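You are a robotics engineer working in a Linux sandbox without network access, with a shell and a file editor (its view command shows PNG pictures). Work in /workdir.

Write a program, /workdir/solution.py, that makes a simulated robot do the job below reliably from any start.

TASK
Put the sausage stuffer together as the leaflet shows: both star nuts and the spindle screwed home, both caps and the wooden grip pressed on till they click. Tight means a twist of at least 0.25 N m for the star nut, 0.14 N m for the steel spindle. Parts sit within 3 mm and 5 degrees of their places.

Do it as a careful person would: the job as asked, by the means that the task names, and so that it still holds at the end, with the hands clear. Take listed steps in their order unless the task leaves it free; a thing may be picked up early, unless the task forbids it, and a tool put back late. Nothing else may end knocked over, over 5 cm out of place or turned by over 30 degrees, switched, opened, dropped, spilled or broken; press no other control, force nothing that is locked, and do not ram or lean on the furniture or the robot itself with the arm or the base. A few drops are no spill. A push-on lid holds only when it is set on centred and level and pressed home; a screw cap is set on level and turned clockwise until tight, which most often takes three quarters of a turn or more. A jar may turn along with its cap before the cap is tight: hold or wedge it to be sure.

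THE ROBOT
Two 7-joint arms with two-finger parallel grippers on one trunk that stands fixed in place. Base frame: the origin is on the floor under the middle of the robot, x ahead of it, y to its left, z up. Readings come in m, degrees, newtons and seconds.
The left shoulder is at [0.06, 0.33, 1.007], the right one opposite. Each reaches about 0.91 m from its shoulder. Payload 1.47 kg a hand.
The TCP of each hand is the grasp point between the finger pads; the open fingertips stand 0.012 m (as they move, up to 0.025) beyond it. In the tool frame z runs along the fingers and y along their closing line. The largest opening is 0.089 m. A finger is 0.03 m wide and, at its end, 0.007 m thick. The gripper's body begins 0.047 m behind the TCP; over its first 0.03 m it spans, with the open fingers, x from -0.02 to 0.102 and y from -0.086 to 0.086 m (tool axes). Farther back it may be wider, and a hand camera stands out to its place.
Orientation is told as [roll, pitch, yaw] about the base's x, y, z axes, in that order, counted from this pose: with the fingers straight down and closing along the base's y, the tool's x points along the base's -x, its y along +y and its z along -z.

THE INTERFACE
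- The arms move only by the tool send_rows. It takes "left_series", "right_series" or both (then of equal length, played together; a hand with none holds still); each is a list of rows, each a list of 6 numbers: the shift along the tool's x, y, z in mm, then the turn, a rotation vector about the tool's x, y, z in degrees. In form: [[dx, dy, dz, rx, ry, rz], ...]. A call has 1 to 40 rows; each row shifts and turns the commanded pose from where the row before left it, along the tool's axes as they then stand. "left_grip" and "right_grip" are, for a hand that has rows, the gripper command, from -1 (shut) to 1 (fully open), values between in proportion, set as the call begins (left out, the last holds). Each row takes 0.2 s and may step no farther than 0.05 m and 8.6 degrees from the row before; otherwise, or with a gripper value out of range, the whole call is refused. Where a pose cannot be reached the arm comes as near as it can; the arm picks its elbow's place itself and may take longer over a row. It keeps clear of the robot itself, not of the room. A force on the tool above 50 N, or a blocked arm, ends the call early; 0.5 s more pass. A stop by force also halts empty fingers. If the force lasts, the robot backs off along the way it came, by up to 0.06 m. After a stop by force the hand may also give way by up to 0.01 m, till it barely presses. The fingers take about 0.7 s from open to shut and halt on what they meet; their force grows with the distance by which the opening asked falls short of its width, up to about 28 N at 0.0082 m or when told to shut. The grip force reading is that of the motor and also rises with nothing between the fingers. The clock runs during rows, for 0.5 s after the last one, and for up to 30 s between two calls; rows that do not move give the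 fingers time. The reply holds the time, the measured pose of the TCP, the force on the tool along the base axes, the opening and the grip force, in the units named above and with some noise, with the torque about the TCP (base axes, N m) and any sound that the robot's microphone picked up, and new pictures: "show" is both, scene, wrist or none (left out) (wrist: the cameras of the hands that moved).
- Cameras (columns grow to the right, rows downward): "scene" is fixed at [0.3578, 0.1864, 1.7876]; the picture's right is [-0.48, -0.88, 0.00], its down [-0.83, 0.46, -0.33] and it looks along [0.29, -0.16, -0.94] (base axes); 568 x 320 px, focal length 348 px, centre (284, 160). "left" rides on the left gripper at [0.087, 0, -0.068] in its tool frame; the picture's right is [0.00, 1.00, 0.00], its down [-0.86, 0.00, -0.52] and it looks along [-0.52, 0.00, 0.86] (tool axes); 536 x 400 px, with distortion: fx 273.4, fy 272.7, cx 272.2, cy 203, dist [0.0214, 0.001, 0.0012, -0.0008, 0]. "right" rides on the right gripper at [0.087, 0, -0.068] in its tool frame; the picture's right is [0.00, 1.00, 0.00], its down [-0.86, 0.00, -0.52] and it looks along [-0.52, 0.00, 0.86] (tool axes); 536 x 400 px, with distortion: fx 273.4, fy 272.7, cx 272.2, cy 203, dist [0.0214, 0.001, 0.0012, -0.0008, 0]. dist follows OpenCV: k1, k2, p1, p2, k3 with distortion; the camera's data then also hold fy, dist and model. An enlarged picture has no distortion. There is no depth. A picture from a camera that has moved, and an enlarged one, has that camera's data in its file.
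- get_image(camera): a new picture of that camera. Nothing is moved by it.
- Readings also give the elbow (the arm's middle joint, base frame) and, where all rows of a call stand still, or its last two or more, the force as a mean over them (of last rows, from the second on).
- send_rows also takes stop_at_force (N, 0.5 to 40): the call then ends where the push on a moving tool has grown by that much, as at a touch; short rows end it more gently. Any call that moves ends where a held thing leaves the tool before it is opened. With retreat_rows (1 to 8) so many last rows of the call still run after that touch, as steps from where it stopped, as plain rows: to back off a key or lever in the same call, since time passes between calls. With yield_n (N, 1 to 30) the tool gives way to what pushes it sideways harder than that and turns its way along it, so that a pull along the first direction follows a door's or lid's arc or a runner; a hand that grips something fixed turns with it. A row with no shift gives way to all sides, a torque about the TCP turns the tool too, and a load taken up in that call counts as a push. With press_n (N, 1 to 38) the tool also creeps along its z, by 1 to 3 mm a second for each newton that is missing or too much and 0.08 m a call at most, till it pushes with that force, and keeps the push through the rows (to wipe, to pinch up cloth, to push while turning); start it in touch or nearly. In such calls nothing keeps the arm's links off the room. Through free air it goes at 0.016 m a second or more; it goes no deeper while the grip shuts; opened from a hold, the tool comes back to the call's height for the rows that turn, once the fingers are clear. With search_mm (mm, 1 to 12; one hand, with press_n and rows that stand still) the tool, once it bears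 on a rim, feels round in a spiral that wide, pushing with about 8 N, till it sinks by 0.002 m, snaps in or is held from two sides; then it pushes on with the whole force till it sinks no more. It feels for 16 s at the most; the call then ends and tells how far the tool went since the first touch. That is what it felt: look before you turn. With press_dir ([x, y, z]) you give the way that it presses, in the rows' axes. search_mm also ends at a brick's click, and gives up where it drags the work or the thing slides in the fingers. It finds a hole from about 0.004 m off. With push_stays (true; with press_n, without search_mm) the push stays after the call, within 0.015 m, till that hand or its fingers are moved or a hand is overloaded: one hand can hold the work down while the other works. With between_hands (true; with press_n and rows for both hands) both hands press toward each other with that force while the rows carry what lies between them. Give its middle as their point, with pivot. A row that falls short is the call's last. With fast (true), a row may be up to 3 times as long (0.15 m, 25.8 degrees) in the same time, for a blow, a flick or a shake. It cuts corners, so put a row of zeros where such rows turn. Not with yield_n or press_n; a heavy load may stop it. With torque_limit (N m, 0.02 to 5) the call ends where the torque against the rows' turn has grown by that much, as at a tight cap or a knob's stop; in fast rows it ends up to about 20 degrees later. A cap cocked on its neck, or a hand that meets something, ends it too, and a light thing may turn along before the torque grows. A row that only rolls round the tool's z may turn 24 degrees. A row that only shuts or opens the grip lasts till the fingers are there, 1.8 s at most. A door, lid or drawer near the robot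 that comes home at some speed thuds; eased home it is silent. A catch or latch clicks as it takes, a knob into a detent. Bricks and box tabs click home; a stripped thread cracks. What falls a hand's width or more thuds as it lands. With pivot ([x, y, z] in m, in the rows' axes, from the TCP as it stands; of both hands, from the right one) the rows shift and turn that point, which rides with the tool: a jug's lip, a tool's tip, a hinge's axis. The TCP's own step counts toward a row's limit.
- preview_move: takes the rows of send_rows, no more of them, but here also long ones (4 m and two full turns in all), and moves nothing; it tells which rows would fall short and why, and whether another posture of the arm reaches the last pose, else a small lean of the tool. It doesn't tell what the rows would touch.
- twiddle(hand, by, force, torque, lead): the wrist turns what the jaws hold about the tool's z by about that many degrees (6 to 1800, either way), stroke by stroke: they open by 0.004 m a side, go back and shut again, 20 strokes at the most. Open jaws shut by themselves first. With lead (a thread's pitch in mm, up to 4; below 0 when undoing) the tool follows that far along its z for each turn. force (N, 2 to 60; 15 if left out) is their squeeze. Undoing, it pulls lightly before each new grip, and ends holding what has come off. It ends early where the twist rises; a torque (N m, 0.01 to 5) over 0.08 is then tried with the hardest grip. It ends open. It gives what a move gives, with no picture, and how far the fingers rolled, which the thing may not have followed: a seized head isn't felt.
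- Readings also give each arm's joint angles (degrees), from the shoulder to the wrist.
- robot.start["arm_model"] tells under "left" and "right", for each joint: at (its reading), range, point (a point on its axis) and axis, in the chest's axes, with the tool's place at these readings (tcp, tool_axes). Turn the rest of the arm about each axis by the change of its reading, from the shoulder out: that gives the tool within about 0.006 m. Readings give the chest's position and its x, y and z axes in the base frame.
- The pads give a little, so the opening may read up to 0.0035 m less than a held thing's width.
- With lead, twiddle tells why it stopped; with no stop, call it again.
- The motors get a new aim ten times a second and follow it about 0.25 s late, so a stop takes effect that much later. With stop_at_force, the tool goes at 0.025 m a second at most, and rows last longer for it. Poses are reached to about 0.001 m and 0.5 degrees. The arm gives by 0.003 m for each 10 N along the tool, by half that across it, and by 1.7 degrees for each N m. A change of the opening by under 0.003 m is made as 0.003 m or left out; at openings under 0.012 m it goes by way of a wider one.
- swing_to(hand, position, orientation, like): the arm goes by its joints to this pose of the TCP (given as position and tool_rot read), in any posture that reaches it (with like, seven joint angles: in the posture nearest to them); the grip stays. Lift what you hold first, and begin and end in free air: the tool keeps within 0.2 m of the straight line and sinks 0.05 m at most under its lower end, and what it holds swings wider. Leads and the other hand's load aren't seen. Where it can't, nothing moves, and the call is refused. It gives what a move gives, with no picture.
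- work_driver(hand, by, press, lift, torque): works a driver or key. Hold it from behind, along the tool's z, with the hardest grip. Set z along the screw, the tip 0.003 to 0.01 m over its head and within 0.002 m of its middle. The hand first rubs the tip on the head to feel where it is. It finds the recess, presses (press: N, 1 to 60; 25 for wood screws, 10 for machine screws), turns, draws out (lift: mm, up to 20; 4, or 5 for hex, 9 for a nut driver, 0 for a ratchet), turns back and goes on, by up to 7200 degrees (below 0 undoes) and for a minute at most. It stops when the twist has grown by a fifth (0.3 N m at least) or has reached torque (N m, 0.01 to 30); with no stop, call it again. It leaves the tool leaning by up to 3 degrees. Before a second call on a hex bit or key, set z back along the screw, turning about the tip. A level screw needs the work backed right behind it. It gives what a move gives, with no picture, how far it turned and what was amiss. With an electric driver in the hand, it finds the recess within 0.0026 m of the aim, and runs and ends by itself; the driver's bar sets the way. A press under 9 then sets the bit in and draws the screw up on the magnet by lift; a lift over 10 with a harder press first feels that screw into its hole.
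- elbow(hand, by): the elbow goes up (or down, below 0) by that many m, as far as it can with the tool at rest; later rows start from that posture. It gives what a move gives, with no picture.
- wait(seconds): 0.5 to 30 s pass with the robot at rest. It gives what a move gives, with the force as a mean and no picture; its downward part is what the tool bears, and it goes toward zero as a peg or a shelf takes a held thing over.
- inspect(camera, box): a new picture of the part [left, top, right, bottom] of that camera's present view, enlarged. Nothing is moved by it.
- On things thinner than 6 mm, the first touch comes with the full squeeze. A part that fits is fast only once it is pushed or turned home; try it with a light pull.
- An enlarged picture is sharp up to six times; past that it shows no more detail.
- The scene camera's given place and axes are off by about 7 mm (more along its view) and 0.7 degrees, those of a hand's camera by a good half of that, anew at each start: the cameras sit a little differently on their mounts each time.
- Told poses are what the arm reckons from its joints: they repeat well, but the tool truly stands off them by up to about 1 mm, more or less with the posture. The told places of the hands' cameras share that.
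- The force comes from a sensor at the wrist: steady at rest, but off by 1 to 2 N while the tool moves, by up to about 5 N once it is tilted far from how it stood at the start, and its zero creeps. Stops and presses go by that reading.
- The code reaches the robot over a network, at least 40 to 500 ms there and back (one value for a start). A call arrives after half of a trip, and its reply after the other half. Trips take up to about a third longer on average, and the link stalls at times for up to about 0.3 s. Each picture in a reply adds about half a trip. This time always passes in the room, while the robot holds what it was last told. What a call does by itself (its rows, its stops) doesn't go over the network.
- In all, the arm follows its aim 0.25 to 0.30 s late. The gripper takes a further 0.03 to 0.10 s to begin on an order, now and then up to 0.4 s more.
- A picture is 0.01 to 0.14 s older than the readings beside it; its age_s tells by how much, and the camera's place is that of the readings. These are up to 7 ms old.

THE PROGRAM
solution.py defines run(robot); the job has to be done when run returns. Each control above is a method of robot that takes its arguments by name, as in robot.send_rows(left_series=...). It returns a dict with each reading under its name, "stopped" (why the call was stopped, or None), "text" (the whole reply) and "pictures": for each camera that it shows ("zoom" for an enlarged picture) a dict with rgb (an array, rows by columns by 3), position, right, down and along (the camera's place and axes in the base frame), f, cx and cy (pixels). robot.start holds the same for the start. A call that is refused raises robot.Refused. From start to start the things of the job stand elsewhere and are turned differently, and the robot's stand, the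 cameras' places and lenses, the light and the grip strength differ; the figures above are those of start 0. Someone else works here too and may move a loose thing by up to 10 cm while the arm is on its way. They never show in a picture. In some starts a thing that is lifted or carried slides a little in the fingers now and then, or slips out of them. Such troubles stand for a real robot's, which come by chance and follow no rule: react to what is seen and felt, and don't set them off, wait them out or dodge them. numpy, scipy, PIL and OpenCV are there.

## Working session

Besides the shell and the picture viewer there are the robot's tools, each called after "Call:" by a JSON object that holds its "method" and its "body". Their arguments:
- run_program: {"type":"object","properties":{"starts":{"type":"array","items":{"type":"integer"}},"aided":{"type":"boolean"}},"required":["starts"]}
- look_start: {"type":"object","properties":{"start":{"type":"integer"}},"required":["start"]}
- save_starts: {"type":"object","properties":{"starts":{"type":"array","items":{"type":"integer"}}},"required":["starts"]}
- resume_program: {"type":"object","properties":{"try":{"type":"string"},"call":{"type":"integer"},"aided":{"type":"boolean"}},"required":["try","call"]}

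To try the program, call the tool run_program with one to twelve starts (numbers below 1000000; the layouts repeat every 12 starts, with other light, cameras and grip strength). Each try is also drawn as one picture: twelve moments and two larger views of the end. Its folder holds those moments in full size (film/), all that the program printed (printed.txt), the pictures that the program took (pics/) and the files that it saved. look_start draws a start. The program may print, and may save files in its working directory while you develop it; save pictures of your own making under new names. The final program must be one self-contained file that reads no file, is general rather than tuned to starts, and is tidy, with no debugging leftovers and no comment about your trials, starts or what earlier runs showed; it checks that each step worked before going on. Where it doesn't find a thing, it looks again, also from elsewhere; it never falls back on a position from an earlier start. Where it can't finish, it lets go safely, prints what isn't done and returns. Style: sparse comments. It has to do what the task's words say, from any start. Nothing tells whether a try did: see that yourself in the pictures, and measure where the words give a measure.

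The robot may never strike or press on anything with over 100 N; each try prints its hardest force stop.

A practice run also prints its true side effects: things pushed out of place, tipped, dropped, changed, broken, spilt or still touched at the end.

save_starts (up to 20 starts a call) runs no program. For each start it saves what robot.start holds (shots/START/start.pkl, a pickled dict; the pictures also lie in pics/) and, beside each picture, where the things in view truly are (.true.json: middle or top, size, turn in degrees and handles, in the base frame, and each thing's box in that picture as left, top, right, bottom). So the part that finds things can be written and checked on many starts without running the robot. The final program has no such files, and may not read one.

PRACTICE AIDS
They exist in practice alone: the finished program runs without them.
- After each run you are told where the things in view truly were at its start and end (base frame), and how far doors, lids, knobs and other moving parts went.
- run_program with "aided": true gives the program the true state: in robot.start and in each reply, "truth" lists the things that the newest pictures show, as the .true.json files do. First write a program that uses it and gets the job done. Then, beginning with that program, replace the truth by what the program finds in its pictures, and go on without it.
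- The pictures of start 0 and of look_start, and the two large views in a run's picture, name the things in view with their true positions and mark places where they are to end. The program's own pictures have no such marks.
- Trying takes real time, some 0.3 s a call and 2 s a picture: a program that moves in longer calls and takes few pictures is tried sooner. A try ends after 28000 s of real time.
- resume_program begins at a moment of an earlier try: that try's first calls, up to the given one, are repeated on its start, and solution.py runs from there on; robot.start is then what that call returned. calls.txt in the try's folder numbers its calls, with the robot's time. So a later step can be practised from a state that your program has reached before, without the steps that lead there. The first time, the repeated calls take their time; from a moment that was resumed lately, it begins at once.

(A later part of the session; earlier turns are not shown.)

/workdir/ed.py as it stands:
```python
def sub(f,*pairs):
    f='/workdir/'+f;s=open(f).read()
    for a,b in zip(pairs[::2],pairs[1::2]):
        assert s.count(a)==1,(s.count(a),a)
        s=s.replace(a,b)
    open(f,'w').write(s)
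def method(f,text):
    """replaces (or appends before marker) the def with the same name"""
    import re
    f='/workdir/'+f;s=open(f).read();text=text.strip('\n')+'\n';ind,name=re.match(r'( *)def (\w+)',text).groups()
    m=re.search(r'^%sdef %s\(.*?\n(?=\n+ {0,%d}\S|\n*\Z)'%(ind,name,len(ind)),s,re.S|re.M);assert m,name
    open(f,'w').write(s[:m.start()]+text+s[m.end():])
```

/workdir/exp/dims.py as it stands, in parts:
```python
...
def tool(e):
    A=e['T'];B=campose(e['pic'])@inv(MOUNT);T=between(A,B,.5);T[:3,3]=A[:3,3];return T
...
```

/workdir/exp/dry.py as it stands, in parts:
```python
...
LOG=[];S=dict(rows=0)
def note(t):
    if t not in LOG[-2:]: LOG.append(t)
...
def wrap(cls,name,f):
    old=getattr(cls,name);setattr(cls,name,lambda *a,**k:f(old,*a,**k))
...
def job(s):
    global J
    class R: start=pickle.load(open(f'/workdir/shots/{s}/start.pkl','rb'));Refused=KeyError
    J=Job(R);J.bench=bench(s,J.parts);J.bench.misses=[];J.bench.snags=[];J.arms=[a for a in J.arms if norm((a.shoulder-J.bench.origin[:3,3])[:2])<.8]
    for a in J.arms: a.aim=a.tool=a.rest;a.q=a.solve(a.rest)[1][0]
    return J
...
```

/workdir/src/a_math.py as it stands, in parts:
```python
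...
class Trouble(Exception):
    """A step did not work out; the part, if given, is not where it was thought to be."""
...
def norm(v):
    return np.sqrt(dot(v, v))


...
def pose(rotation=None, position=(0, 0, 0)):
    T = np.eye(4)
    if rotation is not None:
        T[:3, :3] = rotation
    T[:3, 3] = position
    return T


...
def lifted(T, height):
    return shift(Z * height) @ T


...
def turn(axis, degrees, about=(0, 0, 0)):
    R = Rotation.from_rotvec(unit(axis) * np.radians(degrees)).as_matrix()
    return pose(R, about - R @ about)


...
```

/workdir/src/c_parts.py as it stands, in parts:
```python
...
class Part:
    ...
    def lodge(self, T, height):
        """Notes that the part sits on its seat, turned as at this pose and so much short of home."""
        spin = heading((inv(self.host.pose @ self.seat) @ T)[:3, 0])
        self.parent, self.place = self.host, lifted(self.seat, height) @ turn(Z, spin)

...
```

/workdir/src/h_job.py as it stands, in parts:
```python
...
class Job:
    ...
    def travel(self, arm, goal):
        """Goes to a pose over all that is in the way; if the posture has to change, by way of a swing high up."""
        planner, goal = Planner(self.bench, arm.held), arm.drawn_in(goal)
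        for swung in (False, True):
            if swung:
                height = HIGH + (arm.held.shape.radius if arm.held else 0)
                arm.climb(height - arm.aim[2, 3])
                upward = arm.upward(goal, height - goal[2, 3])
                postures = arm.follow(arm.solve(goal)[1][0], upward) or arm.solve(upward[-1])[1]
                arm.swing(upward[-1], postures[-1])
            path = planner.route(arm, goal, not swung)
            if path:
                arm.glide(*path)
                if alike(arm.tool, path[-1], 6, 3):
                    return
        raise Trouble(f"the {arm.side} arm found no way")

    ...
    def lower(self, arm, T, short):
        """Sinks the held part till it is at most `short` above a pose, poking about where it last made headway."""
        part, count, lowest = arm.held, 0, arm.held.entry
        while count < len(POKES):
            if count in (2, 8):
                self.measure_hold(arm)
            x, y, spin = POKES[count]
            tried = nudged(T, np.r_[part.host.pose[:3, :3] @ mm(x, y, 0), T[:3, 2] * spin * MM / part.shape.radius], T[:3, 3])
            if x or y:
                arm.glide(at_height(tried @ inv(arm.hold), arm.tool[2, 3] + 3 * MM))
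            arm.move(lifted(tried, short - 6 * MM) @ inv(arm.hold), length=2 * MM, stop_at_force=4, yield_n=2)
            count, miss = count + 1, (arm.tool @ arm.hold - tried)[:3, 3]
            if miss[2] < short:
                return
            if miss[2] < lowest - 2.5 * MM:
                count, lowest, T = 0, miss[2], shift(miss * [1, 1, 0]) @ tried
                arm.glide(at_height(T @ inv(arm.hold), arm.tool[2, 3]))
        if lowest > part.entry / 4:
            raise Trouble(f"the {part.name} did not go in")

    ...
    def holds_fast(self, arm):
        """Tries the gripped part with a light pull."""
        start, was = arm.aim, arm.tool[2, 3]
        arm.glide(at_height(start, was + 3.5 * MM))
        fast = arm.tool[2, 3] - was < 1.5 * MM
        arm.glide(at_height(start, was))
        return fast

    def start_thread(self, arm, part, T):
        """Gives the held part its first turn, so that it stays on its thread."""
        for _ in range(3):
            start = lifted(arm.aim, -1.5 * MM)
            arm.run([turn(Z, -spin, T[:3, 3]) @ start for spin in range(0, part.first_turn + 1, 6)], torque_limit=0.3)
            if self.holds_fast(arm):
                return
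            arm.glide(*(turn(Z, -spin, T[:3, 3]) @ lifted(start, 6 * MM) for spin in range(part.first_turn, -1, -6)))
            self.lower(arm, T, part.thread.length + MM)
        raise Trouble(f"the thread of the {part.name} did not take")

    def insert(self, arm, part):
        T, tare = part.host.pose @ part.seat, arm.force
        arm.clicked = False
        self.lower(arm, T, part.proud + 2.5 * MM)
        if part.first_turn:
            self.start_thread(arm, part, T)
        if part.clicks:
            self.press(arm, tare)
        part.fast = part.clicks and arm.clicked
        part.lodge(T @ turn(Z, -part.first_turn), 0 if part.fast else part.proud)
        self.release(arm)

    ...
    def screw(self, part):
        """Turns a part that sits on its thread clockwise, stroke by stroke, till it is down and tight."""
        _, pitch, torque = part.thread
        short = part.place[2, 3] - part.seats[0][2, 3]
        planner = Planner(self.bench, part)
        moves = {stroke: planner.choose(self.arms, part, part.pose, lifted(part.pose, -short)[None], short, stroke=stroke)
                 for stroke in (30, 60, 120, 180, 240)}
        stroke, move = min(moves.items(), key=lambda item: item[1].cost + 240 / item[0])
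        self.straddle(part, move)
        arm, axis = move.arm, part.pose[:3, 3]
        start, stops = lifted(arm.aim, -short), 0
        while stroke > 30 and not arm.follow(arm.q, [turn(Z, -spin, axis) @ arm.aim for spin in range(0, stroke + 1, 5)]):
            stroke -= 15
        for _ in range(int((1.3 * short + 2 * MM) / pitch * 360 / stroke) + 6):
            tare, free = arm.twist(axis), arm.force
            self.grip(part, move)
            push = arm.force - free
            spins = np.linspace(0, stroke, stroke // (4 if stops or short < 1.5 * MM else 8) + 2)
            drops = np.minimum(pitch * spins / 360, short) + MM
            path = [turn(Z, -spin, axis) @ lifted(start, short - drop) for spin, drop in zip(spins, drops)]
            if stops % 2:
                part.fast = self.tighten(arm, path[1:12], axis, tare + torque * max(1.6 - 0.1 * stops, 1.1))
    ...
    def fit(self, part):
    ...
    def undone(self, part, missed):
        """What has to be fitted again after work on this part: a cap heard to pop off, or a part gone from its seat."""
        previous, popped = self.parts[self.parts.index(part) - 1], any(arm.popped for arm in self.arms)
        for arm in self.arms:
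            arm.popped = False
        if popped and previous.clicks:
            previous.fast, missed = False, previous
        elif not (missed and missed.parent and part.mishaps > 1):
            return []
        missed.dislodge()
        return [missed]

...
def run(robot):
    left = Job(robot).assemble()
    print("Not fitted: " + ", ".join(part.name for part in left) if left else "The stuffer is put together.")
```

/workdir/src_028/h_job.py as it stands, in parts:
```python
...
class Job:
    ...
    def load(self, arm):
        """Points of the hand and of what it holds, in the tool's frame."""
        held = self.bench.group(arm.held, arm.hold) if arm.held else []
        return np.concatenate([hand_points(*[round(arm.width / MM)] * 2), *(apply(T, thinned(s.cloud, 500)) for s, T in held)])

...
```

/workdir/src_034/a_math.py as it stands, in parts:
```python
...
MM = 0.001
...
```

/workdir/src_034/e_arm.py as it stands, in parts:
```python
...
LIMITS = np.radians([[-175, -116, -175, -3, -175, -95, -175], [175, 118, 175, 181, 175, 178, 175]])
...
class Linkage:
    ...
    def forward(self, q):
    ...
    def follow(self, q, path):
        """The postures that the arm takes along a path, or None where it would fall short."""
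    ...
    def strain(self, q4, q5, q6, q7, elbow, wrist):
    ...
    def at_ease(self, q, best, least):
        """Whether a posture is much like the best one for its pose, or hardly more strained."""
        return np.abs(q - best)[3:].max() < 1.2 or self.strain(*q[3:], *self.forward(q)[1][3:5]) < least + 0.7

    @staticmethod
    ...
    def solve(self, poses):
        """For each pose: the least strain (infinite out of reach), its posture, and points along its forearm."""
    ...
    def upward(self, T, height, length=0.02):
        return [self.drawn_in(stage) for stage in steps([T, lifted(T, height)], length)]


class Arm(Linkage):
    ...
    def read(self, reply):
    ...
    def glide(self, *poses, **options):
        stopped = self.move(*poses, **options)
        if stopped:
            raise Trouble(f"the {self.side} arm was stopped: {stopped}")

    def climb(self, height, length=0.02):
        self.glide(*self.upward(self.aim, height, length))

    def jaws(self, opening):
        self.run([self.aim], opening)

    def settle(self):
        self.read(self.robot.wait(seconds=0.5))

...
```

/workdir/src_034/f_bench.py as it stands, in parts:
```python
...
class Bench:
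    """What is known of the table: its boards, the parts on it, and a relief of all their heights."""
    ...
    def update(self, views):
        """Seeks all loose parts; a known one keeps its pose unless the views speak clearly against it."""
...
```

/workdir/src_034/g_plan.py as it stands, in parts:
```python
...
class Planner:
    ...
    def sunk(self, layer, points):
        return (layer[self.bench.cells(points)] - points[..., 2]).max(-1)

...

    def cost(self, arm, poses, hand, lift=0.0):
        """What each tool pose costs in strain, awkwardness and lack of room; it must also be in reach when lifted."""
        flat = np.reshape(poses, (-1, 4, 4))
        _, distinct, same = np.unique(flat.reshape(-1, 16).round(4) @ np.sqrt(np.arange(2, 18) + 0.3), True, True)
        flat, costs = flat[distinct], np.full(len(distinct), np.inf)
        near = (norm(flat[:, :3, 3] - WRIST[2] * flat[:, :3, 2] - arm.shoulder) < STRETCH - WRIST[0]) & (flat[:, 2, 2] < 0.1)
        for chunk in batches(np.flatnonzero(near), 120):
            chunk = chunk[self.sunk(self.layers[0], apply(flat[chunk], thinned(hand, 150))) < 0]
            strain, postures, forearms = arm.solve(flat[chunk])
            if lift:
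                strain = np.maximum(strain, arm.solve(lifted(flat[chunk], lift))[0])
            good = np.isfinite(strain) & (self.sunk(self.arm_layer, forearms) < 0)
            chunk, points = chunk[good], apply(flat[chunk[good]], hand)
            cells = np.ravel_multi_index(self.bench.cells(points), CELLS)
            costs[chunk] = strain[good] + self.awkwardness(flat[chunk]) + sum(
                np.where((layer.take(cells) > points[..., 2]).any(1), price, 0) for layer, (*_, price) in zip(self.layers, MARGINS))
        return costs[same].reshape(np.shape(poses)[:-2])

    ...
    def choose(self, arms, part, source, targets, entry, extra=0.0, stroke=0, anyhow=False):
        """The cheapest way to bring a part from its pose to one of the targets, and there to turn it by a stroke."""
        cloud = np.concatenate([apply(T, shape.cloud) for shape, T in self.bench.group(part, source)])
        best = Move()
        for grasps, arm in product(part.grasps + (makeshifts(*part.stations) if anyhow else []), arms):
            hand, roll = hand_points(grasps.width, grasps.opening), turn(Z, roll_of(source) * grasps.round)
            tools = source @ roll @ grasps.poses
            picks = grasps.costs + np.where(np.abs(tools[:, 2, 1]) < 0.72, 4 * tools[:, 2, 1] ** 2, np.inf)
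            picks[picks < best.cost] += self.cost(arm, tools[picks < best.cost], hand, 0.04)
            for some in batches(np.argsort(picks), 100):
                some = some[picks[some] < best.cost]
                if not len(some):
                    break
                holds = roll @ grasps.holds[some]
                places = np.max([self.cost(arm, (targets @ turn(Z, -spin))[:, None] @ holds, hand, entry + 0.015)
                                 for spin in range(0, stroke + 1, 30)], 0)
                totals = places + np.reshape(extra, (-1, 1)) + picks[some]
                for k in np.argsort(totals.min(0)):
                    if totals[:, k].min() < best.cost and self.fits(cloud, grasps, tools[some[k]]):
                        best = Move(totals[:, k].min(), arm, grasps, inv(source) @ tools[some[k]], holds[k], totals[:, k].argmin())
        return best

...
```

```bash
cd /workdir && export OMP_NUM_THREADS=1 OPENBLAS_NUM_THREADS=1 && grep -H SHORT runs/02[7-9]*/out.txt runs/03*/out.txt | cut -c1-150; python3 - <<'E'
from ed import *
sub('src/e_arm.py','''        return np.abs(q - best)[3:].max() < 1.2 or self.strain(*q[3:], *self.forward(q)[1][3:5]) < least + 0.7
''','''        much_alike = np.abs(q - best)[3:].max() < 1.2 and q[6] < max(best[6] + 0.3, 1.8)
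        return much_alike or q[6] < 1.8 and self.strain(*q[3:], *self.forward(q)[1][3:5]) < least + 0.7
''','''        self.glide(*self.upward(self.aim, height, length))
''','''        """Rises, and where a joint at its stop hinders that, turns the tool to relieve it."""
        path = self.upward(self.aim, height, length)
        for _ in range(2):
            self.glide(*path)
            if self.tool[2, 3] > path[-1][2, 3] - 0.012:
                return
            path = [pose(self.forward(np.clip(self.q, *0.85 * LIMITS))[0][:3, :3], path[-1][:3, 3])]
        raise Trouble(f"the {self.side} arm could not rise")

    def free_turn(self, axis, most):
        """How far, up to so many degrees, the tool can be turned clockwise about the upright axis through a point."""
        while most > 15 and not self.follow(self.q, [turn(Z, -spin, axis) @ self.aim for spin in range(0, most + 1, 5)]):
            most -= 15
        return most
''')
sub('src/g_plan.py','''    def cost(self, arm, poses, hand, lift=0.0):
        """What each tool pose costs in strain, awkwardness and lack of room; it must also be in reach when lifted."""''',
'''    def cost(self, arm, poses, hand, lift=0.0, roll=0):
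        """What each tool pose costs in strain, awkwardness and lack of room; it must leave reach for a lift and a roll."""''',
'''            good = np.isfinite(strain) & (self.sunk(self.arm_layer, forearms) < 0)
''','''            good = np.isfinite(strain) & (self.sunk(self.arm_layer, forearms) < 0)
            good &= np.degrees(postures[:, 6]) + roll < (155 if roll else 180)
''','''                places = np.max([self.cost(arm, (targets @ turn(Z, -spin))[:, None] @ holds, hand, entry + 0.015)
''','''                places = np.max([self.cost(arm, (targets @ turn(Z, -spin))[:, None] @ holds, hand, entry + 0.015, stroke - spin)
''')
sub('src/h_job.py','''        start, stops = lifted(arm.aim, -short), 0
        while stroke > 30 and not arm.follow(arm.q, [turn(Z, -spin, axis) @ arm.aim for spin in range(0, stroke + 1, 5)]):
            stroke -= 15
''','''        start, stops, stroke = lifted(arm.aim, -short), 0, arm.free_turn(axis, stroke)
''','''        elif not (missed and missed.parent and part.mishaps > 1):''','''        elif not (missed and missed.parent and not missed.fast and part.mishaps > 1):''',
'''            self.start_thread(arm, part, T)
''','''            T = self.start_thread(arm, part, T)
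''','''        part.lodge(T @ turn(Z, -part.first_turn), 0 if part.fast else part.proud)''','''        part.lodge(T, 0 if part.fast else part.proud)''',
'''        part, count, lowest = arm.held, 0, arm.held.entry
''','''        part, count, lowest, seat = arm.held, 0, arm.held.entry, T
''','''            if miss[2] < short:
                return
''','''            if norm((arm.tool @ arm.hold - seat)[:2, 3]) > 6 * MM:
                raise Trouble(f"the {part.name} went down beside its seat")
            if miss[2] < short:
                return
''')
method('src/h_job.py','''
    def start_thread(self, arm, part, T):
        """Gives the held part its first turn, so that it stays on its thread. Gives its pose then."""
        for _ in range(3):
            start, spins = lifted(arm.aim, -1.5 * MM), np.linspace(0, arm.free_turn(T[:3, 3], part.first_turn), 11)
            arm.run([turn(Z, -spin, T[:3, 3]) @ start for spin in spins], torque_limit=0.3)
            if self.holds_fast(arm):
                return T @ turn(Z, -spins[-1])
            arm.glide(*(turn(Z, -spin, T[:3, 3]) @ lifted(start, 6 * MM) for spin in spins[::-1]))
            self.lower(arm, T, part.thread.length + MM)
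        raise Trouble(f"the thread of the {part.name} did not take")
''')
E
cp v/dry.txt v/dry_old.txt; (python3 exp/dry.py 0 1 2 3 4 5 > v/dry1.txt 2>&1 &); python3 exp/dry.py 6 7 8 9 10 11 > v/dry2.txt 2>&1; sleep 30; cat v/dry1.txt v/dry2.txt | sed 's/|cani.*|cros[^|]*//' | cut -c1-330; echo; sed 's/|cani.*|cros[^|]*//; s/|hand.*||/||/' v/dry_old.txt | cut -c1-300; grep -o '![^ ]* [^ ]*' v/dry1.txt v/dry2.txt
```

```text
runs/027_start133/out.txt: SHORT 1025 (0.013995253351519379, 1.166494080139273) [ -8.1  29.9 -18.2  77.1  19.4  64.8 -45. ] clock: 2419.2
runs/027_start134/out.txt: SHORT 1121 (0.013758630659973606, 1.0192808520430798) [-20.4  38.8   6.2  62.8  -3.   64.7  -8.8] clock: 2282.9
runs/027_start138/out.txt: SHORT 553 (0.006354906048195008, 0.5448567062473125) [ 113.3  -63.7 -151.6   61.6  -32.4   59.5   53.6] clock: 1279.8
runs/027_start143/out.txt: SHORT 551 (0.01668080124591493, 0.3254771039249544) [  -8.    81.1  -16.5   20.9   10.1   76.6 -131.2] clock: 1283.7
runs/028_start148/out.txt: SHORT 331 (0.10261803960364982, 0.3289322500710388) [174.8 -59.6 -91.1  43.7 -80.  101.6  52.5] clock: 592.8
runs/028_start153/out.txt: SHORT 68 (0.014587692206234503, 0.528103081549334) [-14.9  53.1  -7.5  55.5   6.4  71.   33.4] clock: 144.6
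runs/028_start153/out.txt: SHORT 71 (0.01245051854753489, 0.8975094179140138) [-22.   53.2   6.2  55.6  -6.   71.4  38.3] clock: 159.0
runs/029_start159/out.txt: SHORT 801 (0.00615532340873258, 0.9546605144685216) [ 60.6  21.7 -17.2 102.5 -41.9  88.4 -50.8] clock: 1468.0
runs/029_start164/out.txt: SHORT 65 (0.010265113574564578, 0.1274379712249931) [-13.2  53.3  -7.1  51.5   5.6  75.1  36.4] clock: 153.2
runs/029_start164/out.txt: SHORT 68 (0.006950187785012436, 0.39190222644000877) [-16.3  52.4  -0.   52.9  -0.5  74.1  39.1] clock: 166.8
runs/029_start166/out.txt: SHORT 65 (0.007734033157507252, 0.7280041637915855) [-13.   52.4  -8.3  53.5   6.1  73.8  34.2] clock: 130.7
runs/029_start166/out.txt: SHORT 68 (0.008262769580375334, 0.3430034630522281) [-20.3  52.8   6.1  52.1  -5.2  75.1  38.2] clock: 143.5
runs/029_start167/out.txt: SHORT 627 (0.03409941937979568, 0.2501045571537358) [ -15.3   78.4   15.9   22.8  -18.6   77.6 -128.5] clock: 1176.4
runs/030_start166/out.txt: SHORT 69 (0.00989019350152997, 1.0103598812106542) [-12.   46.6  -8.8  51.2   6.2  81.3  35.1] clock: 186.1
runs/031_start171/out.txt: SHORT 167 (0.021621523415868104, 5.262882173588877) [ 11.3   4.  -10.7 143.1   8.7  33.8  28.8] clock: 275.5
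runs/031_start171/out.txt: SHORT 168 (0.021477247338787704, 5.40888799092938) [ 11.2 -11.7  -7.4 100.9   1.3  94.1  34.9] clock: 279.7
runs/034_start192/out.txt: SHORT 857 (0.0013316201656424565, 23.295498282617874) [ 57.6  82.2 -98.   57.   89.8  80.3 175.4] clock: 1631.6
runs/034_start192/out.txt: SHORT 861 (0.022423028695747412, 0.5481034576091253) [  57.5   83.1 -101.1   56.5   91.7   82.2  175.6] clock: 1635.3
runs/034_start192/out.txt: SHORT 863 (0.17013985524282987, 0.5437589029581131) [  57.    82.1 -101.1   55.6   91.1   82.8  175.4] clock: 1640.7
0 |star l1.1 t10 in10 l2.0 t20 x19 |star r1.5 t20 in20 r1.3 t20 x36 |spin r4.9 t22 in60 l4.2 t30 x36 |hand l0.4 t10 in10 |red  l6.9 t10 in80 |wood swing r1.5 t30 in30 || sim 1294s cpu 39s
1 |star l0.1 t0 in0 l0.5 t0 x13 |star l1.7 t13 in10 l1.8 t20 x19 |spin r5.3 t7 in75 l3.2 t15 swing x19 |hand l0.2 t10 in10 |red  l1.5 t10 in10 |wood l0.8 t15 in15 || sim 1221s cpu 44s
2 |star l1.3 t20 in20 l2.3 t30 x19 |star l2.5 t30 in30 l2.2 t30 x36 |spin r6.0 t8 in75 l5.2 t30 swing x19 |hand l0.4 t10 in10 |red  l2.4 t20 in20 |wood l0.7 t15 in15 || sim 1289s cpu 42s
3 |star l0.0 t0 swing in0 l0.4 t0 x10 |star l0.1 t0 in0 l0.4 t0 x10 |spin l2.1 t15 in15 l2.7 t0 x10 |hand l0.4 t0 in0 |red  l4.8 t10 in80 |wood l0.3 t0 in0 || sim 1011s cpu 43s
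4 |star l0.0 t0 in0 l0.3 t0 x10 |star l0.8 t10 in10 l2.3 t30 x19 |spin r5.1 t16 swing in60 l2.8 t0 x10 |hand l0.0 t0 in0 |red  l1.5 t10 in10 |wood l0.7 t15 in15 || sim 1152s cpu 45s
5 |star r0.7 t10 in10 r0.3 t0 x10 |star r5.2 t37 in40 r0.3 t0 swing x10 |spin r6.1 t52 swing in30 r2.7 t0 x10 |hand swing r1.0 t20 in20 |red  r0.6 t0 swing in0 |wood swing r1.5 t30 in30 || sim 1036s cpu 42s
6 |star l1.5 t13 in10 l0.3 t0 x10 |star r3.4 t40 in40 l1.3 t20 x19 |spin r5.1 t16 swing in60 l2.8 t0 x10 |hand l0.0 t0 in0 |red  r2.4 t20 in20 |wood r0.7 t15 in15 || sim 1141s cpu 40s
7 |star l0.6 t10 in10 l1.3 t20 x19 |star r1.4 t20 in20 l1.6 t20 swing x19 |spin r6.0 t23 in60 l4.0 t15 x19 |hand l0.2 t10 in10 |red  r5.3 t10 in80 |wood l1.4 t30 in30 || sim 1252s cpu 43s
8 |star swing l0.6 t10 in10 l0.4 t0 x10 |star l1.5 t12 in10 l0.6 t10 x19 |spin r11.6 t7 set7 r4.6 t22 in60 l2.5 t0 x13 |hand l0.0 t0 in0 |red  l1.9 t10 in10 |wood r1.0 t15 in15 || sim 1261s cpu 54s
9 |star l0.8 t3 in0 l0.5 t0 x10 |star l0.6 t10 in10 l1.5 t20 x19 |spin r6.5 t7 in90 l3.1 t15 swing x19 |hand l0.1 t0 in0 |red  l2.3 t20 in20 |wood r1.9 t30 in30 || sim 1175s cpu 39s
10 |star r1.0 t10 in10 l0.7 t10 x19 |star l0.0 t0 in0 l0.4 t0 x10 |spin r5.6 t16 swing in60 l2.6 t0 x13 |hand l0.0 t0 in0 |red  l0.7 t0 in0 |wood r1.2 t15 in15 || sim 1196s cpu 43s
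11 |star l0.0 t0 in0 l0.3 t0 x10 |star l0.1 t0 in0 l0.5 t0 x10 |spin l6.3 t8 swing in90 l2.7 t0 x10 |hand l0.4 t10 in10 |red  l0.6 t0 in0 |wood l0.3 t0 in0 || sim 1010s cpu 44s

5 |star r0.7 t10 in10 r0.3 t0 x10 |star r5.2 t37 in40 r0.3 t0 swing x10 |spin r6.1 t52 in30 r2.7 t0 x10 || sim 1030s cpu 43s
0 |star l1.1 t10 in10 l2.0 t20 x19 |star r1.5 t20 in20 r1.3 t20 x36 |spin r4.9 t22 in60 l4.2 t30 x36 || sim 1294s cpu 40s
1 |star l0.1 t0 in0 l0.5 t0 x13 |star l1.7 t13 in10 l1.8 t20 x19 |spin r5.3 t7 in75 l3.2 t15 swing x19 || sim 1221s cpu 45s
2 |star l1.3 t20 in20 l2.3 t30 x19 |star l2.5 t30 in30 l2.2 t30 x36 |spin r6.0 t8 in75 l5.2 t30 swing x19 || sim 1289s cpu 43s
3 |star l0.0 t0 swing in0 l0.4 t0 x10 |star l0.1 t0 in0 l0.4 t0 x10 |spin l2.1 t15 in15 l2.7 t0 x10 || sim 1010s cpu 43s
4 |star l0.0 t0 in0 l0.3 t0 x10 |star l0.8 t10 in10 l2.3 t30 x19 |spin r5.1 t16 swing in60 l2.8 t0 x10 || sim 1153s cpu 48s
6 |star l1.5 t13 in10 l0.3 t0 x10 |star r3.4 t40 in40 l1.3 t20 x19 |spin r5.1 t16 swing in60 l2.8 t0 x10 || sim 1141s cpu 40s
7 |star l0.6 t10 in10 l1.3 t20 x19 |star r1.4 t20 in20 l1.6 t20 swing x19 |spin r6.0 t23 in60 l4.0 t15 x19 || sim 1235s cpu 41s
8 |star swing l0.6 t10 in10 l0.4 t0 x10 |star l1.5 t12 in10 l0.6 t10 x19 |spin r11.6 t7 set7 r4.6 t22 in60 l2.5 t0 swing x13 || sim 1254s cpu 55s
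9 |star l0.8 t3 in0 l0.5 t0 x10 |star l0.6 t10 in10 l1.5 t20 x19 |spin r6.5 t7 swing in90 l3.1 t15 x19 || sim 1186s cpu 42s
10 |star r1.0 t10 in10 l0.7 t10 x19 |star l0.0 t0 in0 l0.4 t0 x10 |spin r5.6 t16 swing in60 l2.6 t0 x13 || sim 1196s cpu 45s
11 |star l0.0 t0 in0 l0.3 t0 x10 |star l0.1 t0 in0 l0.5 t0 x10 |spin l6.3 t8 swing in90 l2.7 t0 x10 || sim 1010s cpu 42s
```

```bash
cd /workdir && export OMP_NUM_THREADS=1 OPENBLAS_NUM_THREADS=1 && python3 - <<'E'
from ed import *
method('src/e_arm.py','''
    def climb(self, height, length=0.02):
        """Rises, and where a joint at its stop hinders that, turns the tool to relieve it."""
        path = self.upward(self.aim, height, length)
        self.glide(*path)
        if self.tool[2, 3] < path[-1][2, 3] - 0.012:
            self.glide(pose(self.forward(np.clip(self.q, *0.85 * LIMITS))[0][:3, :3], path[-1][:3, 3]), length=length)
''')
sub('src/h_job.py','''                arm.climb(height - arm.aim[2, 3])
''','''                arm.climb(height - arm.aim[2, 3])
                if arm.tool[2, 3] < height - 0.08:
                    break
''')
E
cat > exp/dck.py <<'E'
"""dck.py run ck partindex : kinematic dry run of one part from a checkpoint"""
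ARGS=__import__('sys').argv[1:];__name__='x';exec(open('/workdir/exp/dry.py').read())
f=glob.glob(f'runs/{ARGS[0]}*/ck{ARGS[1]}.pkl')[0];d=pickle.load(open(f,'rb'));job(int(f.split('start')[1].split('/')[0])%12)
J.bench=Bench(d['bench']['origin'],J.parts);vars(J.bench).update(d['bench'])
for p,(fitted,T),p.seat,p.upset,p.fast in zip(J.parts,d['places'],d['seat'],d['upset'],d['fast']): p.parent,p.place=p.host if fitted else None,T
wrap(Job,'insert',lambda old,j,a,*x:(note(f'q{np.degrees(a.q).round()} best {np.degrees(a.solve(a.aim)[1][0]).round()}'),old(j,a,*x)))
for i in ARGS[2:]: J.fit(J.parts[int(i)])
print(*LOG)
E
python3 exp/dck.py 034_start192 823 9; cp -r src /tmp/src_new; cp src_034/*.py src/; python3 exp/dck.py 034_start192 823 9; cp /tmp/src_new/*.py src/; rm -r /tmp/src_new
```

```text
|star r4.0 t40 q[ -1.  58.  30.  53.  15.  61. 102.] best [ 19.  56. -12.  50.  52.  70.  90.] in40 r4.0 t40 !SHORT(screw) x36
|star r2.7 t20 q[ 19.  49.   5.  59.   3.  54. 159.] best [ 32.  50. -20.  58.  26.  56. 150.] in20 !SHORT(start_thread) r4.0 t40 !SHORT(screw) x29
```

```bash
cd /workdir && export OMP_NUM_THREADS=1 OPENBLAS_NUM_THREADS=1 && sed 's/^for i in ARGS/wrap(Arm,"run",lambda old,a,path,*x,**k:((k.get("torque_limit") or k.get("fast")) and S.get("strokes",0)<7 and print(np.degrees(a.q).round(),len(path),round(gap(a.aim,path[-1])[1]),a.follow(a.q,path) is not None),old(a,path,*x,**k))[1])\nfor i in ARGS/' exp/dck.py > /tmp/d.py; python3 /tmp/d.py 034_start192 823 9; python3 - <<'E'
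import pickle,glob,numpy as np
np.set_printoptions(precision=0,suppress=True,linewidth=200)
for f in sorted(glob.glob('/workdir/runs/03[24]*/paths.pkl')):
    P=pickle.load(open(f,'rb'));Q=np.degrees([p[4] for p in P])
    print(f[14:26],Q.min(0),Q.max(0))
E
```

```text
[ -1.  58.  30.  53.  15.  60. 101.] 11 60 True
[  1.  57.  26.  53.  19.  61. 100.] 9 60 True
[ 30.  37.  -7.  91.  19.  12. 163.] 5 60 True
[ -1.  58.  29.  53.  15.  60. 101.] 9 60 True
[ 28.  37.  -5.  91.  16.  12. 165.] 5 60 True
[ -2.  59.  32.  53.  12.  60. 102.] 9 60 True
[ 27.  37.  -3.  92.  13.  12. 167.] 5 60 True
[ -3.  59.  35.  54.   9.  60. 104.] 9 60 True
[ 25.  37.  -1.  92.  10.  12. 170.] 5 60 True
[ -4.  60.  38.  54.   6.  59. 105.] 9 60 False
[ 52.  43. -35.  87.  57.  22. 140.] 5 60 True
[ 19.  56. -14.  51.  54.  70.  89.] 9 60 True
[ 50.  43. -33.  88.  55.  21. 141.] 5 60 True
[ 50.  43. -33.  88.  55.  21. 141.] 9 60 True
[ 50.  43. -33.  88.  55.  21. 141.] 5 60 True
|star r4.0 t40 q[ -1.  58.  30.  53.  15.  61. 102.] best [ 19.  56. -12.  50.  52.  70.  90.] in40 r4.0 t40 !SHORT(screw) x36
032_start181 [-119.  -36. -133.   44.  -48.   13. -150.] [116.  86.  81. 145.  72.  92. 150.]
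032_start184 [ -71.  -53.  -70.   44.  -68.  -21. -106.] [ 99.  68.  73. 146.  39. 104. 131.]
032_start185 [-146.  -46. -136.   44.  -82.   19. -168.] [ 73.  80. 127. 158.  50. 121. 163.]
032_start186 [ -76.  -45. -117.   42.  -53.   11. -117.] [127.  75.  68. 144.  55.  98. 152.]
032_start189 [ -85.  -51.  -97.   47.  -72.   14. -161.] [100. 100.  92. 139.  59. 102. 155.]
032_start190 [ -58.  -50.  -92.   45.  -72.   12. -153.] [ 99.  62.  67. 138.  55. 101. 122.]
034_start192 [ -55.  -54. -101.   32.  -59.   10. -161.] [ 94.  83.  55. 138.  92. 105. 176.]
034_start194 [ -60.  -44.  -95.   42.  -77.   13. -145.] [106.  76.  64. 142.  72. 100. 156.]
034_start195 [-126.  -69. -131.   46.  -42.   15. -157.] [140.  74. 137. 166.  70. 100. 147.]
034_start199 [-120.  -51.  -78.   42.  -65.  -45. -167.] [ 87.  71. 152. 144.  52. 102. 148.]
034_start200 [ -91.  -43.  -88.   40.  -54.   12. -140.] [123.  75. 108. 146.  52. 103. 149.]
034_start203 [-153.  -58. -152.   41.  -30.   17. -162.] [137.  78. 140. 152.  68. 136. 169.]
```

```bash
cd /workdir && export OMP_NUM_THREADS=1 OPENBLAS_NUM_THREADS=1 && python3 - <<'E'
from ed import *
sub('src/h_job.py','''        start, stops, stroke = lifted(arm.aim, -short), 0, arm.free_turn(axis, stroke)
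        for _ in range(int((1.3 * short + 2 * MM) / pitch * 360 / stroke) + 6):
''','''        start, stops, allowed = lifted(arm.aim, -short), 0, (1.3 * short + 2 * MM) / pitch * 360 + 6 * longest
        while allowed > 0:
            stroke = arm.free_turn(axis, longest)
            allowed -= stroke
''','''        stroke, move = min(moves.items()''','''        longest, move = min(moves.items()''')
E
python3 exp/dck.py 034_start192 823 9; python3 build.py most=6; rm -rf runs/00* runs/01*/*.pkl runs/01*/pics; (nohup python3 exp/mc.py 200 330 > v/mc3.txt 2>&1 &)
```

```text
|star r4.0 t40 q[ -1.  58.  30.  53.  15.  61. 102.] best [ 19.  56. -12.  50.  52.  70.  90.] in40 r4.0 t40 x47
2091 lines
```

Call:
{"method": "run_program", "body": {"starts": [204,207,209,211,206,212], "aided": true}}

```text
start 204: the program ran to its end; ended at 2111 s after 1131 calls; force stops 0; side effects: none; picture: runs/036_start204/film.png
truly, at the start (base frame, m): stuffer base middle [0.759, 0.051, 0.805], turned -94.0 degrees; filled canister middle [0.697, 0.355, 0.778], turned -90.0 degrees; white nozzle middle [0.721, 0.452, 0.74], turned -51.0 degrees; white piston middle [0.56, 0.186, 0.744], turned -179.0 degrees; green crossbar middle [0.655, -0.195, 0.744], turned -90.0 degrees; spacer tube middle [0.73, -0.155, 0.793], turned -90.0 degrees; spacer tube middle [0.73, -0.225, 0.793], turned -90.0 degrees; black handwheel middle [0.6, 0.455, 0.741], turned -90.0 degrees; star nut middle [0.58, -0.111, 0.738], turned -90.0 degrees; star nut middle [0.58, -0.183, 0.738], turned -90.0 degrees; yellow vent cap middle [0.809, -0.315, 0.733], turned 130.0 degrees; steel spindle middle [0.659, -0.355, 0.741], turned -27.0 degrees; red wheel cap middle [0.529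, -0.25, 0.731], turned 92.0 degrees; wooden grip middle [0.616, -0.309, 0.748], turned 1.0 degrees; press parts board middle [0.66, -0.235, 0.739], turned -90.0 degrees; canister board middle [0.66, 0.355, 0.728], turned -90.0 degrees
truly, at the end (base frame, m): stuffer base middle [0.759, 0.051, 0.805], turned -94.0 degrees; filled canister middle [0.771, 0.05, 0.786], turned -95.0 degrees; white nozzle middle [0.666, 0.059, 0.763], turned -95.0 degrees; white piston middle [0.76, 0.051, 0.824], turned -95.0 degrees; green crossbar middle [0.759, 0.051, 0.882], turned -94.0 degrees; spacer tube middle [0.753, -0.028, 0.801], turned -65.0 degrees; spacer tube middle [0.764, 0.13, 0.801], turned -176.0 degrees; black handwheel middle [0.759, 0.051, 0.925], turned 146.0 degrees; star nut middle [0.764, 0.131, 0.89], turned -39.0 degrees; star nut middle [0.753, -0.029, 0.89], turned -150.0 degrees; yellow vent cap middle [0.757, 0.024, 0.833], turned -161.0 degrees; steel spindle middle [0.759, 0.051, 0.878], turned 57.0 degrees; red wheel cap middle [0.759, 0.051, 0.933], turned -49.0 degrees; wooden grip middle [0.726, 0.073, 0.944], turned 74.0 degrees
Looking again: the piston is not where it was
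left []

start 207: the program ran to its end; ended at 1535 s after 828 calls; force stops 0; side effects: none; picture: runs/036_start207/film.png
truly, at the start (base frame, m): stuffer base middle [0.504, 0.512, 0.805], turned 59.0 degrees; filled canister middle [0.277, 0.708, 0.778], turned -45.0 degrees; white nozzle middle [0.22, 0.799, 0.745], turned -45.0 degrees; white piston middle [0.344, 0.599, 0.746], turned -63.0 degrees; green crossbar middle [0.636, 0.29, 0.744], turned -45.0 degrees; spacer tube middle [0.661, 0.371, 0.793], turned -45.0 degrees; spacer tube middle [0.711, 0.322, 0.793], turned -45.0 degrees; black handwheel middle [0.138, 0.711, 0.741], turned -45.0 degrees; star nut middle [0.688, 0.474, 0.73], turned 53.0 degrees; star nut middle [0.552, 0.29, 0.738], turned -105.0 degrees; yellow vent cap middle [0.82, 0.329, 0.733], turned 43.0 degrees; steel spindle middle [0.785, 0.219, 0.783], turned -45.0 degrees; red wheel cap middle [0.597, 0.146, 0.731], turned 127.0 degrees; wooden grip middle [0.684, 0.114, 0.748], turned -1.0 degrees; canister board middle [0.251, 0.682, 0.728], turned -45.0 degrees; press parts board middle [0.668, 0.265, 0.739], turned -45.0 degrees
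truly, at the end (base frame, m): stuffer base middle [0.504, 0.512, 0.805], turned 59.0 degrees; filled canister middle [0.493, 0.519, 0.786], turned 59.0 degrees; white nozzle middle [0.582, 0.464, 0.763], turned 59.0 degrees; white piston middle [0.503, 0.513, 0.824], turned 59.0 degrees; green crossbar middle [0.504, 0.513, 0.882], turned 59.0 degrees; spacer tube middle [0.545, 0.58, 0.801], turned -51.0 degrees; spacer tube middle [0.463, 0.443, 0.801], turned -52.0 degrees; black handwheel middle [0.504, 0.513, 0.925], turned 16.0 degrees; star nut middle [0.462, 0.444, 0.89], turned 47.0 degrees; star nut middle [0.545, 0.581, 0.89], turned -72.0 degrees; yellow vent cap middle [0.517, 0.536, 0.833], turned -62.0 degrees; steel spindle middle [0.504, 0.513, 0.878], turned 18.0 degrees; red wheel cap middle [0.504, 0.513, 0.933], turned 124.0 degrees; wooden grip middle [0.542, 0.524, 0.944], turned 63.0 degrees
left []

start 209: the program ran to its end; ended at 549 s after 321 calls; force stops 0; side effects: none; picture: runs/036_start209/film.png
truly, at the start (base frame, m): stuffer base middle [0.611, -0.394, 0.805], turned -27.0 degrees; filled canister middle [0.815, -0.171, 0.778], turned -135.0 degrees; white nozzle middle [0.903, -0.12, 0.742], turned 67.0 degrees; white piston middle [0.629, -0.172, 0.746], turned -36.0 degrees; green crossbar middle [0.396, -0.53, 0.744], turned -135.0 degrees; spacer tube middle [0.478, -0.555, 0.793], turned -135.0 degrees; spacer tube middle [0.428, -0.604, 0.793], turned -135.0 degrees; black handwheel middle [0.817, -0.031, 0.741], turned -135.0 degrees; star nut middle [0.398, -0.409, 0.738], turned -110.0 degrees; star nut middle [0.312, -0.444, 0.73], turned 170.0 degrees; yellow vent cap middle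 [0.304, -0.627, 0.741], turned -127.0 degrees; steel spindle middle [0.304, -0.533, 0.741], turned 144.0 degrees; red wheel cap middle [0.487, -0.498, 0.737], turned 67.0 degrees; wooden grip middle [0.237, -0.549, 0.748], turned 0.0 degrees; press parts board middle [0.371, -0.562, 0.739], turned -135.0 degrees; canister board middle [0.788, -0.145, 0.728], turned -135.0 degrees
truly, at the end (base frame, m): stuffer base middle [0.611, -0.394, 0.805], turned -27.0 degrees; filled canister middle [0.617, -0.384, 0.786], turned -27.0 degrees; white nozzle middle [0.903, -0.12, 0.742], turned 67.0 degrees; white piston middle [0.629, -0.172, 0.746], turned -36.0 degrees; green crossbar middle [0.396, -0.53, 0.744], turned -135.0 degrees; spacer tube middle [0.478, -0.555, 0.793], turned -135.0 degrees; spacer tube middle [0.428, -0.604, 0.793], turned -135.0 degrees; black handwheel middle [0.817, -0.031, 0.741], turned -135.0 degrees; star nut middle [0.398, -0.409, 0.738], turned -110.0 degrees; star nut middle [0.312, -0.444, 0.73], turned 170.0 degrees; yellow vent cap middle [0.304, -0.627, 0.741], turned -127.0 degrees; steel spindle middle [0.304, -0.533, 0.741], turned 144.0 degrees; red wheel cap middle [0.487, -0.498, 0.737], turned 67.0 degrees; wooden grip middle [0.237, -0.549, 0.748], turned 0.0 degrees; press parts board middle [0.371, -0.562, 0.739], turned -135.0 degrees
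Looking again: no hand reaches the nozzle
Looking again: no hand reaches the nozzle
Looking again: no hand reaches the nozzle
Looking again: no hand reaches the nozzle
Looking again: no hand reaches the nozzle
Looking again: the nozzle is not where it was
left ['nozzle', 'vent cap', 'piston', 'tube', 'tube', 'crossbar', 'star nut', 'star nut', 'spindle', 'handwheel', 'red cap', 'wooden grip']

start 211: the program ran to its end; ended at 2408 s after 1223 calls; force stops 0; side effects: none; picture: runs/036_start211/film.png
truly, at the start (base frame, m): stuffer base middle [0.738, 0.11, 0.805], turned -105.0 degrees; filled canister middle [0.692, 0.411, 0.778], turned -88.0 degrees; white nozzle middle [0.766, 0.508, 0.738], turned 68.0 degrees; white piston middle [0.563, 0.294, 0.746], turned -167.0 degrees; green crossbar middle [0.652, -0.132, 0.744], turned 86.0 degrees; spacer tube middle [0.73, -0.105, 0.793], turned -90.0 degrees; spacer tube middle [0.73, -0.175, 0.793], turned -90.0 degrees; black handwheel middle [0.592, 0.509, 0.741], turned -88.0 degrees; star nut middle [0.729, -0.051, 0.738], turned 84.0 degrees; star nut middle [0.546, -0.102, 0.738], turned -55.0 degrees; yellow vent cap middle [0.693, -0.262, 0.741], turned -19.0 degrees; steel spindle middle [0.632, -0.293, 0.741], turned -94.0 degrees; red wheel cap middle [0.527, -0.042, 0.731], turned -89.0 degrees; wooden grip middle [0.561, -0.29, 0.748], turned -106.0 degrees; canister board middle [0.655, 0.41, 0.728], turned -88.0 degrees; press parts board middle [0.66, -0.185, 0.739], turned -90.0 degrees
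truly, at the end (base frame, m): stuffer base middle [0.738, 0.11, 0.805], turned -105.0 degrees; filled canister middle [0.749, 0.107, 0.786], turned -106.0 degrees; white nozzle middle [0.649, 0.136, 0.763], turned -106.0 degrees; white piston middle [0.738, 0.11, 0.824], turned -107.0 degrees; green crossbar middle [0.738, 0.11, 0.882], turned 75.0 degrees; spacer tube middle [0.759, 0.188, 0.801], turned -39.0 degrees; spacer tube middle [0.717, 0.034, 0.801], turned -98.0 degrees; black handwheel middle [0.738, 0.11, 0.925], turned 161.0 degrees; star nut middle [0.717, 0.033, 0.89], turned 34.0 degrees; star nut middle [0.759, 0.187, 0.89], turned -65.0 degrees; steel spindle middle [0.738, 0.11, 0.878], turned -15.0 degrees; red wheel cap middle [0.738, 0.11, 0.933], turned 40.0 degrees; wooden grip middle [0.7, 0.122, 0.944], turned -90.0 degrees
Looking again: the spindle slid in the fingers
Looking again: the red cap slipped out of the fingers
Looking again: the red cap slipped out of the fingers
left []

start 206: the program ran to its end; ended at 2327 s after 1210 calls; force stops 0; side effects: none; picture: runs/036_start206/film.png
truly, at the start (base frame, m): stuffer base middle [0.781, 0.125, 0.805], turned -91.0 degrees; filled canister middle [0.695, 0.412, 0.778], turned -90.0 degrees; white nozzle middle [0.73, 0.517, 0.74], turned -128.0 degrees; white piston middle [0.55, 0.246, 0.744], turned 84.0 degrees; green crossbar middle [0.658, -0.142, 0.744], turned -89.0 degrees; spacer tube middle [0.733, -0.102, 0.793], turned -89.0 degrees; spacer tube middle [0.734, -0.172, 0.793], turned -89.0 degrees; black handwheel middle [0.598, 0.512, 0.741], turned -90.0 degrees; star nut middle [0.558, -0.03, 0.738], turned -69.0 degrees;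 star nut middle [0.583, -0.131, 0.738], turned -89.0 degrees; yellow vent cap middle [0.647, -0.288, 0.741], turned -84.0 degrees; steel spindle middle [0.765, -0.297, 0.741], turned 5.0 degrees; red wheel cap middle [0.615, -0.197, 0.737], turned 116.0 degrees; wooden grip middle [0.572, -0.227, 0.748], turned -3.0 degrees; canister board middle [0.658, 0.412, 0.728], turned -90.0 degrees
truly, at the end (base frame, m): stuffer base middle [0.781, 0.125, 0.805], turned -91.0 degrees; filled canister middle [0.794, 0.125, 0.786], turned -91.0 degrees; white nozzle middle [0.69, 0.127, 0.763], turned -91.0 degrees; white piston middle [0.781, 0.126, 0.824], turned -91.0 degrees; green crossbar middle [0.78, 0.125, 0.882], turned -91.0 degrees; spacer tube middle [0.782, 0.205, 0.801], turned -80.0 degrees; spacer tube middle [0.78, 0.045, 0.801], turned -161.0 degrees; black handwheel middle [0.781, 0.125, 0.925], turned 162.0 degrees; star nut middle [0.779, 0.045, 0.89], turned 3.0 degrees; star nut middle [0.783, 0.205, 0.89], turned -34.0 degrees; yellow vent cap middle [0.781, 0.099, 0.833], turned 14.0 degrees; steel spindle middle [0.78, 0.125, 0.878], turned -15.0 degrees; red wheel cap middle [0.78, 0.125, 0.933], turned 97.0 degrees; wooden grip middle [0.743, 0.137, 0.944], turned -29.0 degrees
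Looking again: the spindle is not where it was
Looking again: the red cap is not where it was
left []

start 212: the program ran to its end; ended at 1842 s after 932 calls; force stops 0; side effects: none; picture: runs/036_start212/film.png
truly, at the start (base frame, m): stuffer base middle [0.688, 0.111, 0.805], turned -90.0 degrees; filled canister middle [0.697, 0.405, 0.778], turned -90.0 degrees; white nozzle middle [0.8, 0.451, 0.733], turned -173.0 degrees; white piston middle [0.553, 0.37, 0.746], turned 164.0 degrees; green crossbar middle [0.655, -0.145, 0.744], turned -90.0 degrees; spacer tube middle [0.73, -0.105, 0.793], turned -90.0 degrees; spacer tube middle [0.73, -0.175, 0.793], turned -90.0 degrees; black handwheel middle [0.6, 0.505, 0.741], turned -90.0 degrees; star nut middle [0.532, -0.074, 0.73], turned -72.0 degrees; star nut middle [0.591, -0.186, 0.738], turned -146.0 degrees; yellow vent cap middle [0.738, -0.299, 0.741], turned 66.0 degrees; steel spindle middle [0.664, -0.298, 0.741], turned 48.0 degrees; red wheel cap middle [0.548, -0.242, 0.737], turned 10.0 degrees; wooden grip middle [0.808, -0.238, 0.74], turned -10.0 degrees; press parts board middle [0.66, -0.185, 0.739], turned -90.0 degrees; canister board middle [0.66, 0.405, 0.728], turned -90.0 degrees
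truly, at the end (base frame, m): stuffer base middle [0.688, 0.111, 0.805], turned -90.0 degrees; filled canister middle [0.7, 0.111, 0.786], turned -89.0 degrees; white nozzle middle [0.596, 0.109, 0.763], turned -89.0 degrees; white piston middle [0.689, 0.11, 0.824], turned -89.0 degrees; green crossbar middle [0.688, 0.11, 0.882], turned -90.0 degrees; spacer tube middle [0.688, 0.03, 0.801], turned -54.0 degrees; spacer tube middle [0.687, 0.191, 0.801], turned -112.0 degrees; black handwheel middle [0.689, 0.11, 0.925], turned 164.0 degrees; star nut middle [0.688, 0.031, 0.89], turned -107.0 degrees; star nut middle [0.688, 0.191, 0.89], turned -115.0 degrees; yellow vent cap middle [0.689, 0.083, 0.833], turned -62.0 degrees; steel spindle middle [0.688, 0.11, 0.878], turned 166.0 degrees; red wheel cap middle [0.688, 0.11, 0.933], turned 21.0 degrees; wooden grip middle [0.651, 0.121, 0.944], turned -32.0 degrees
left []
```

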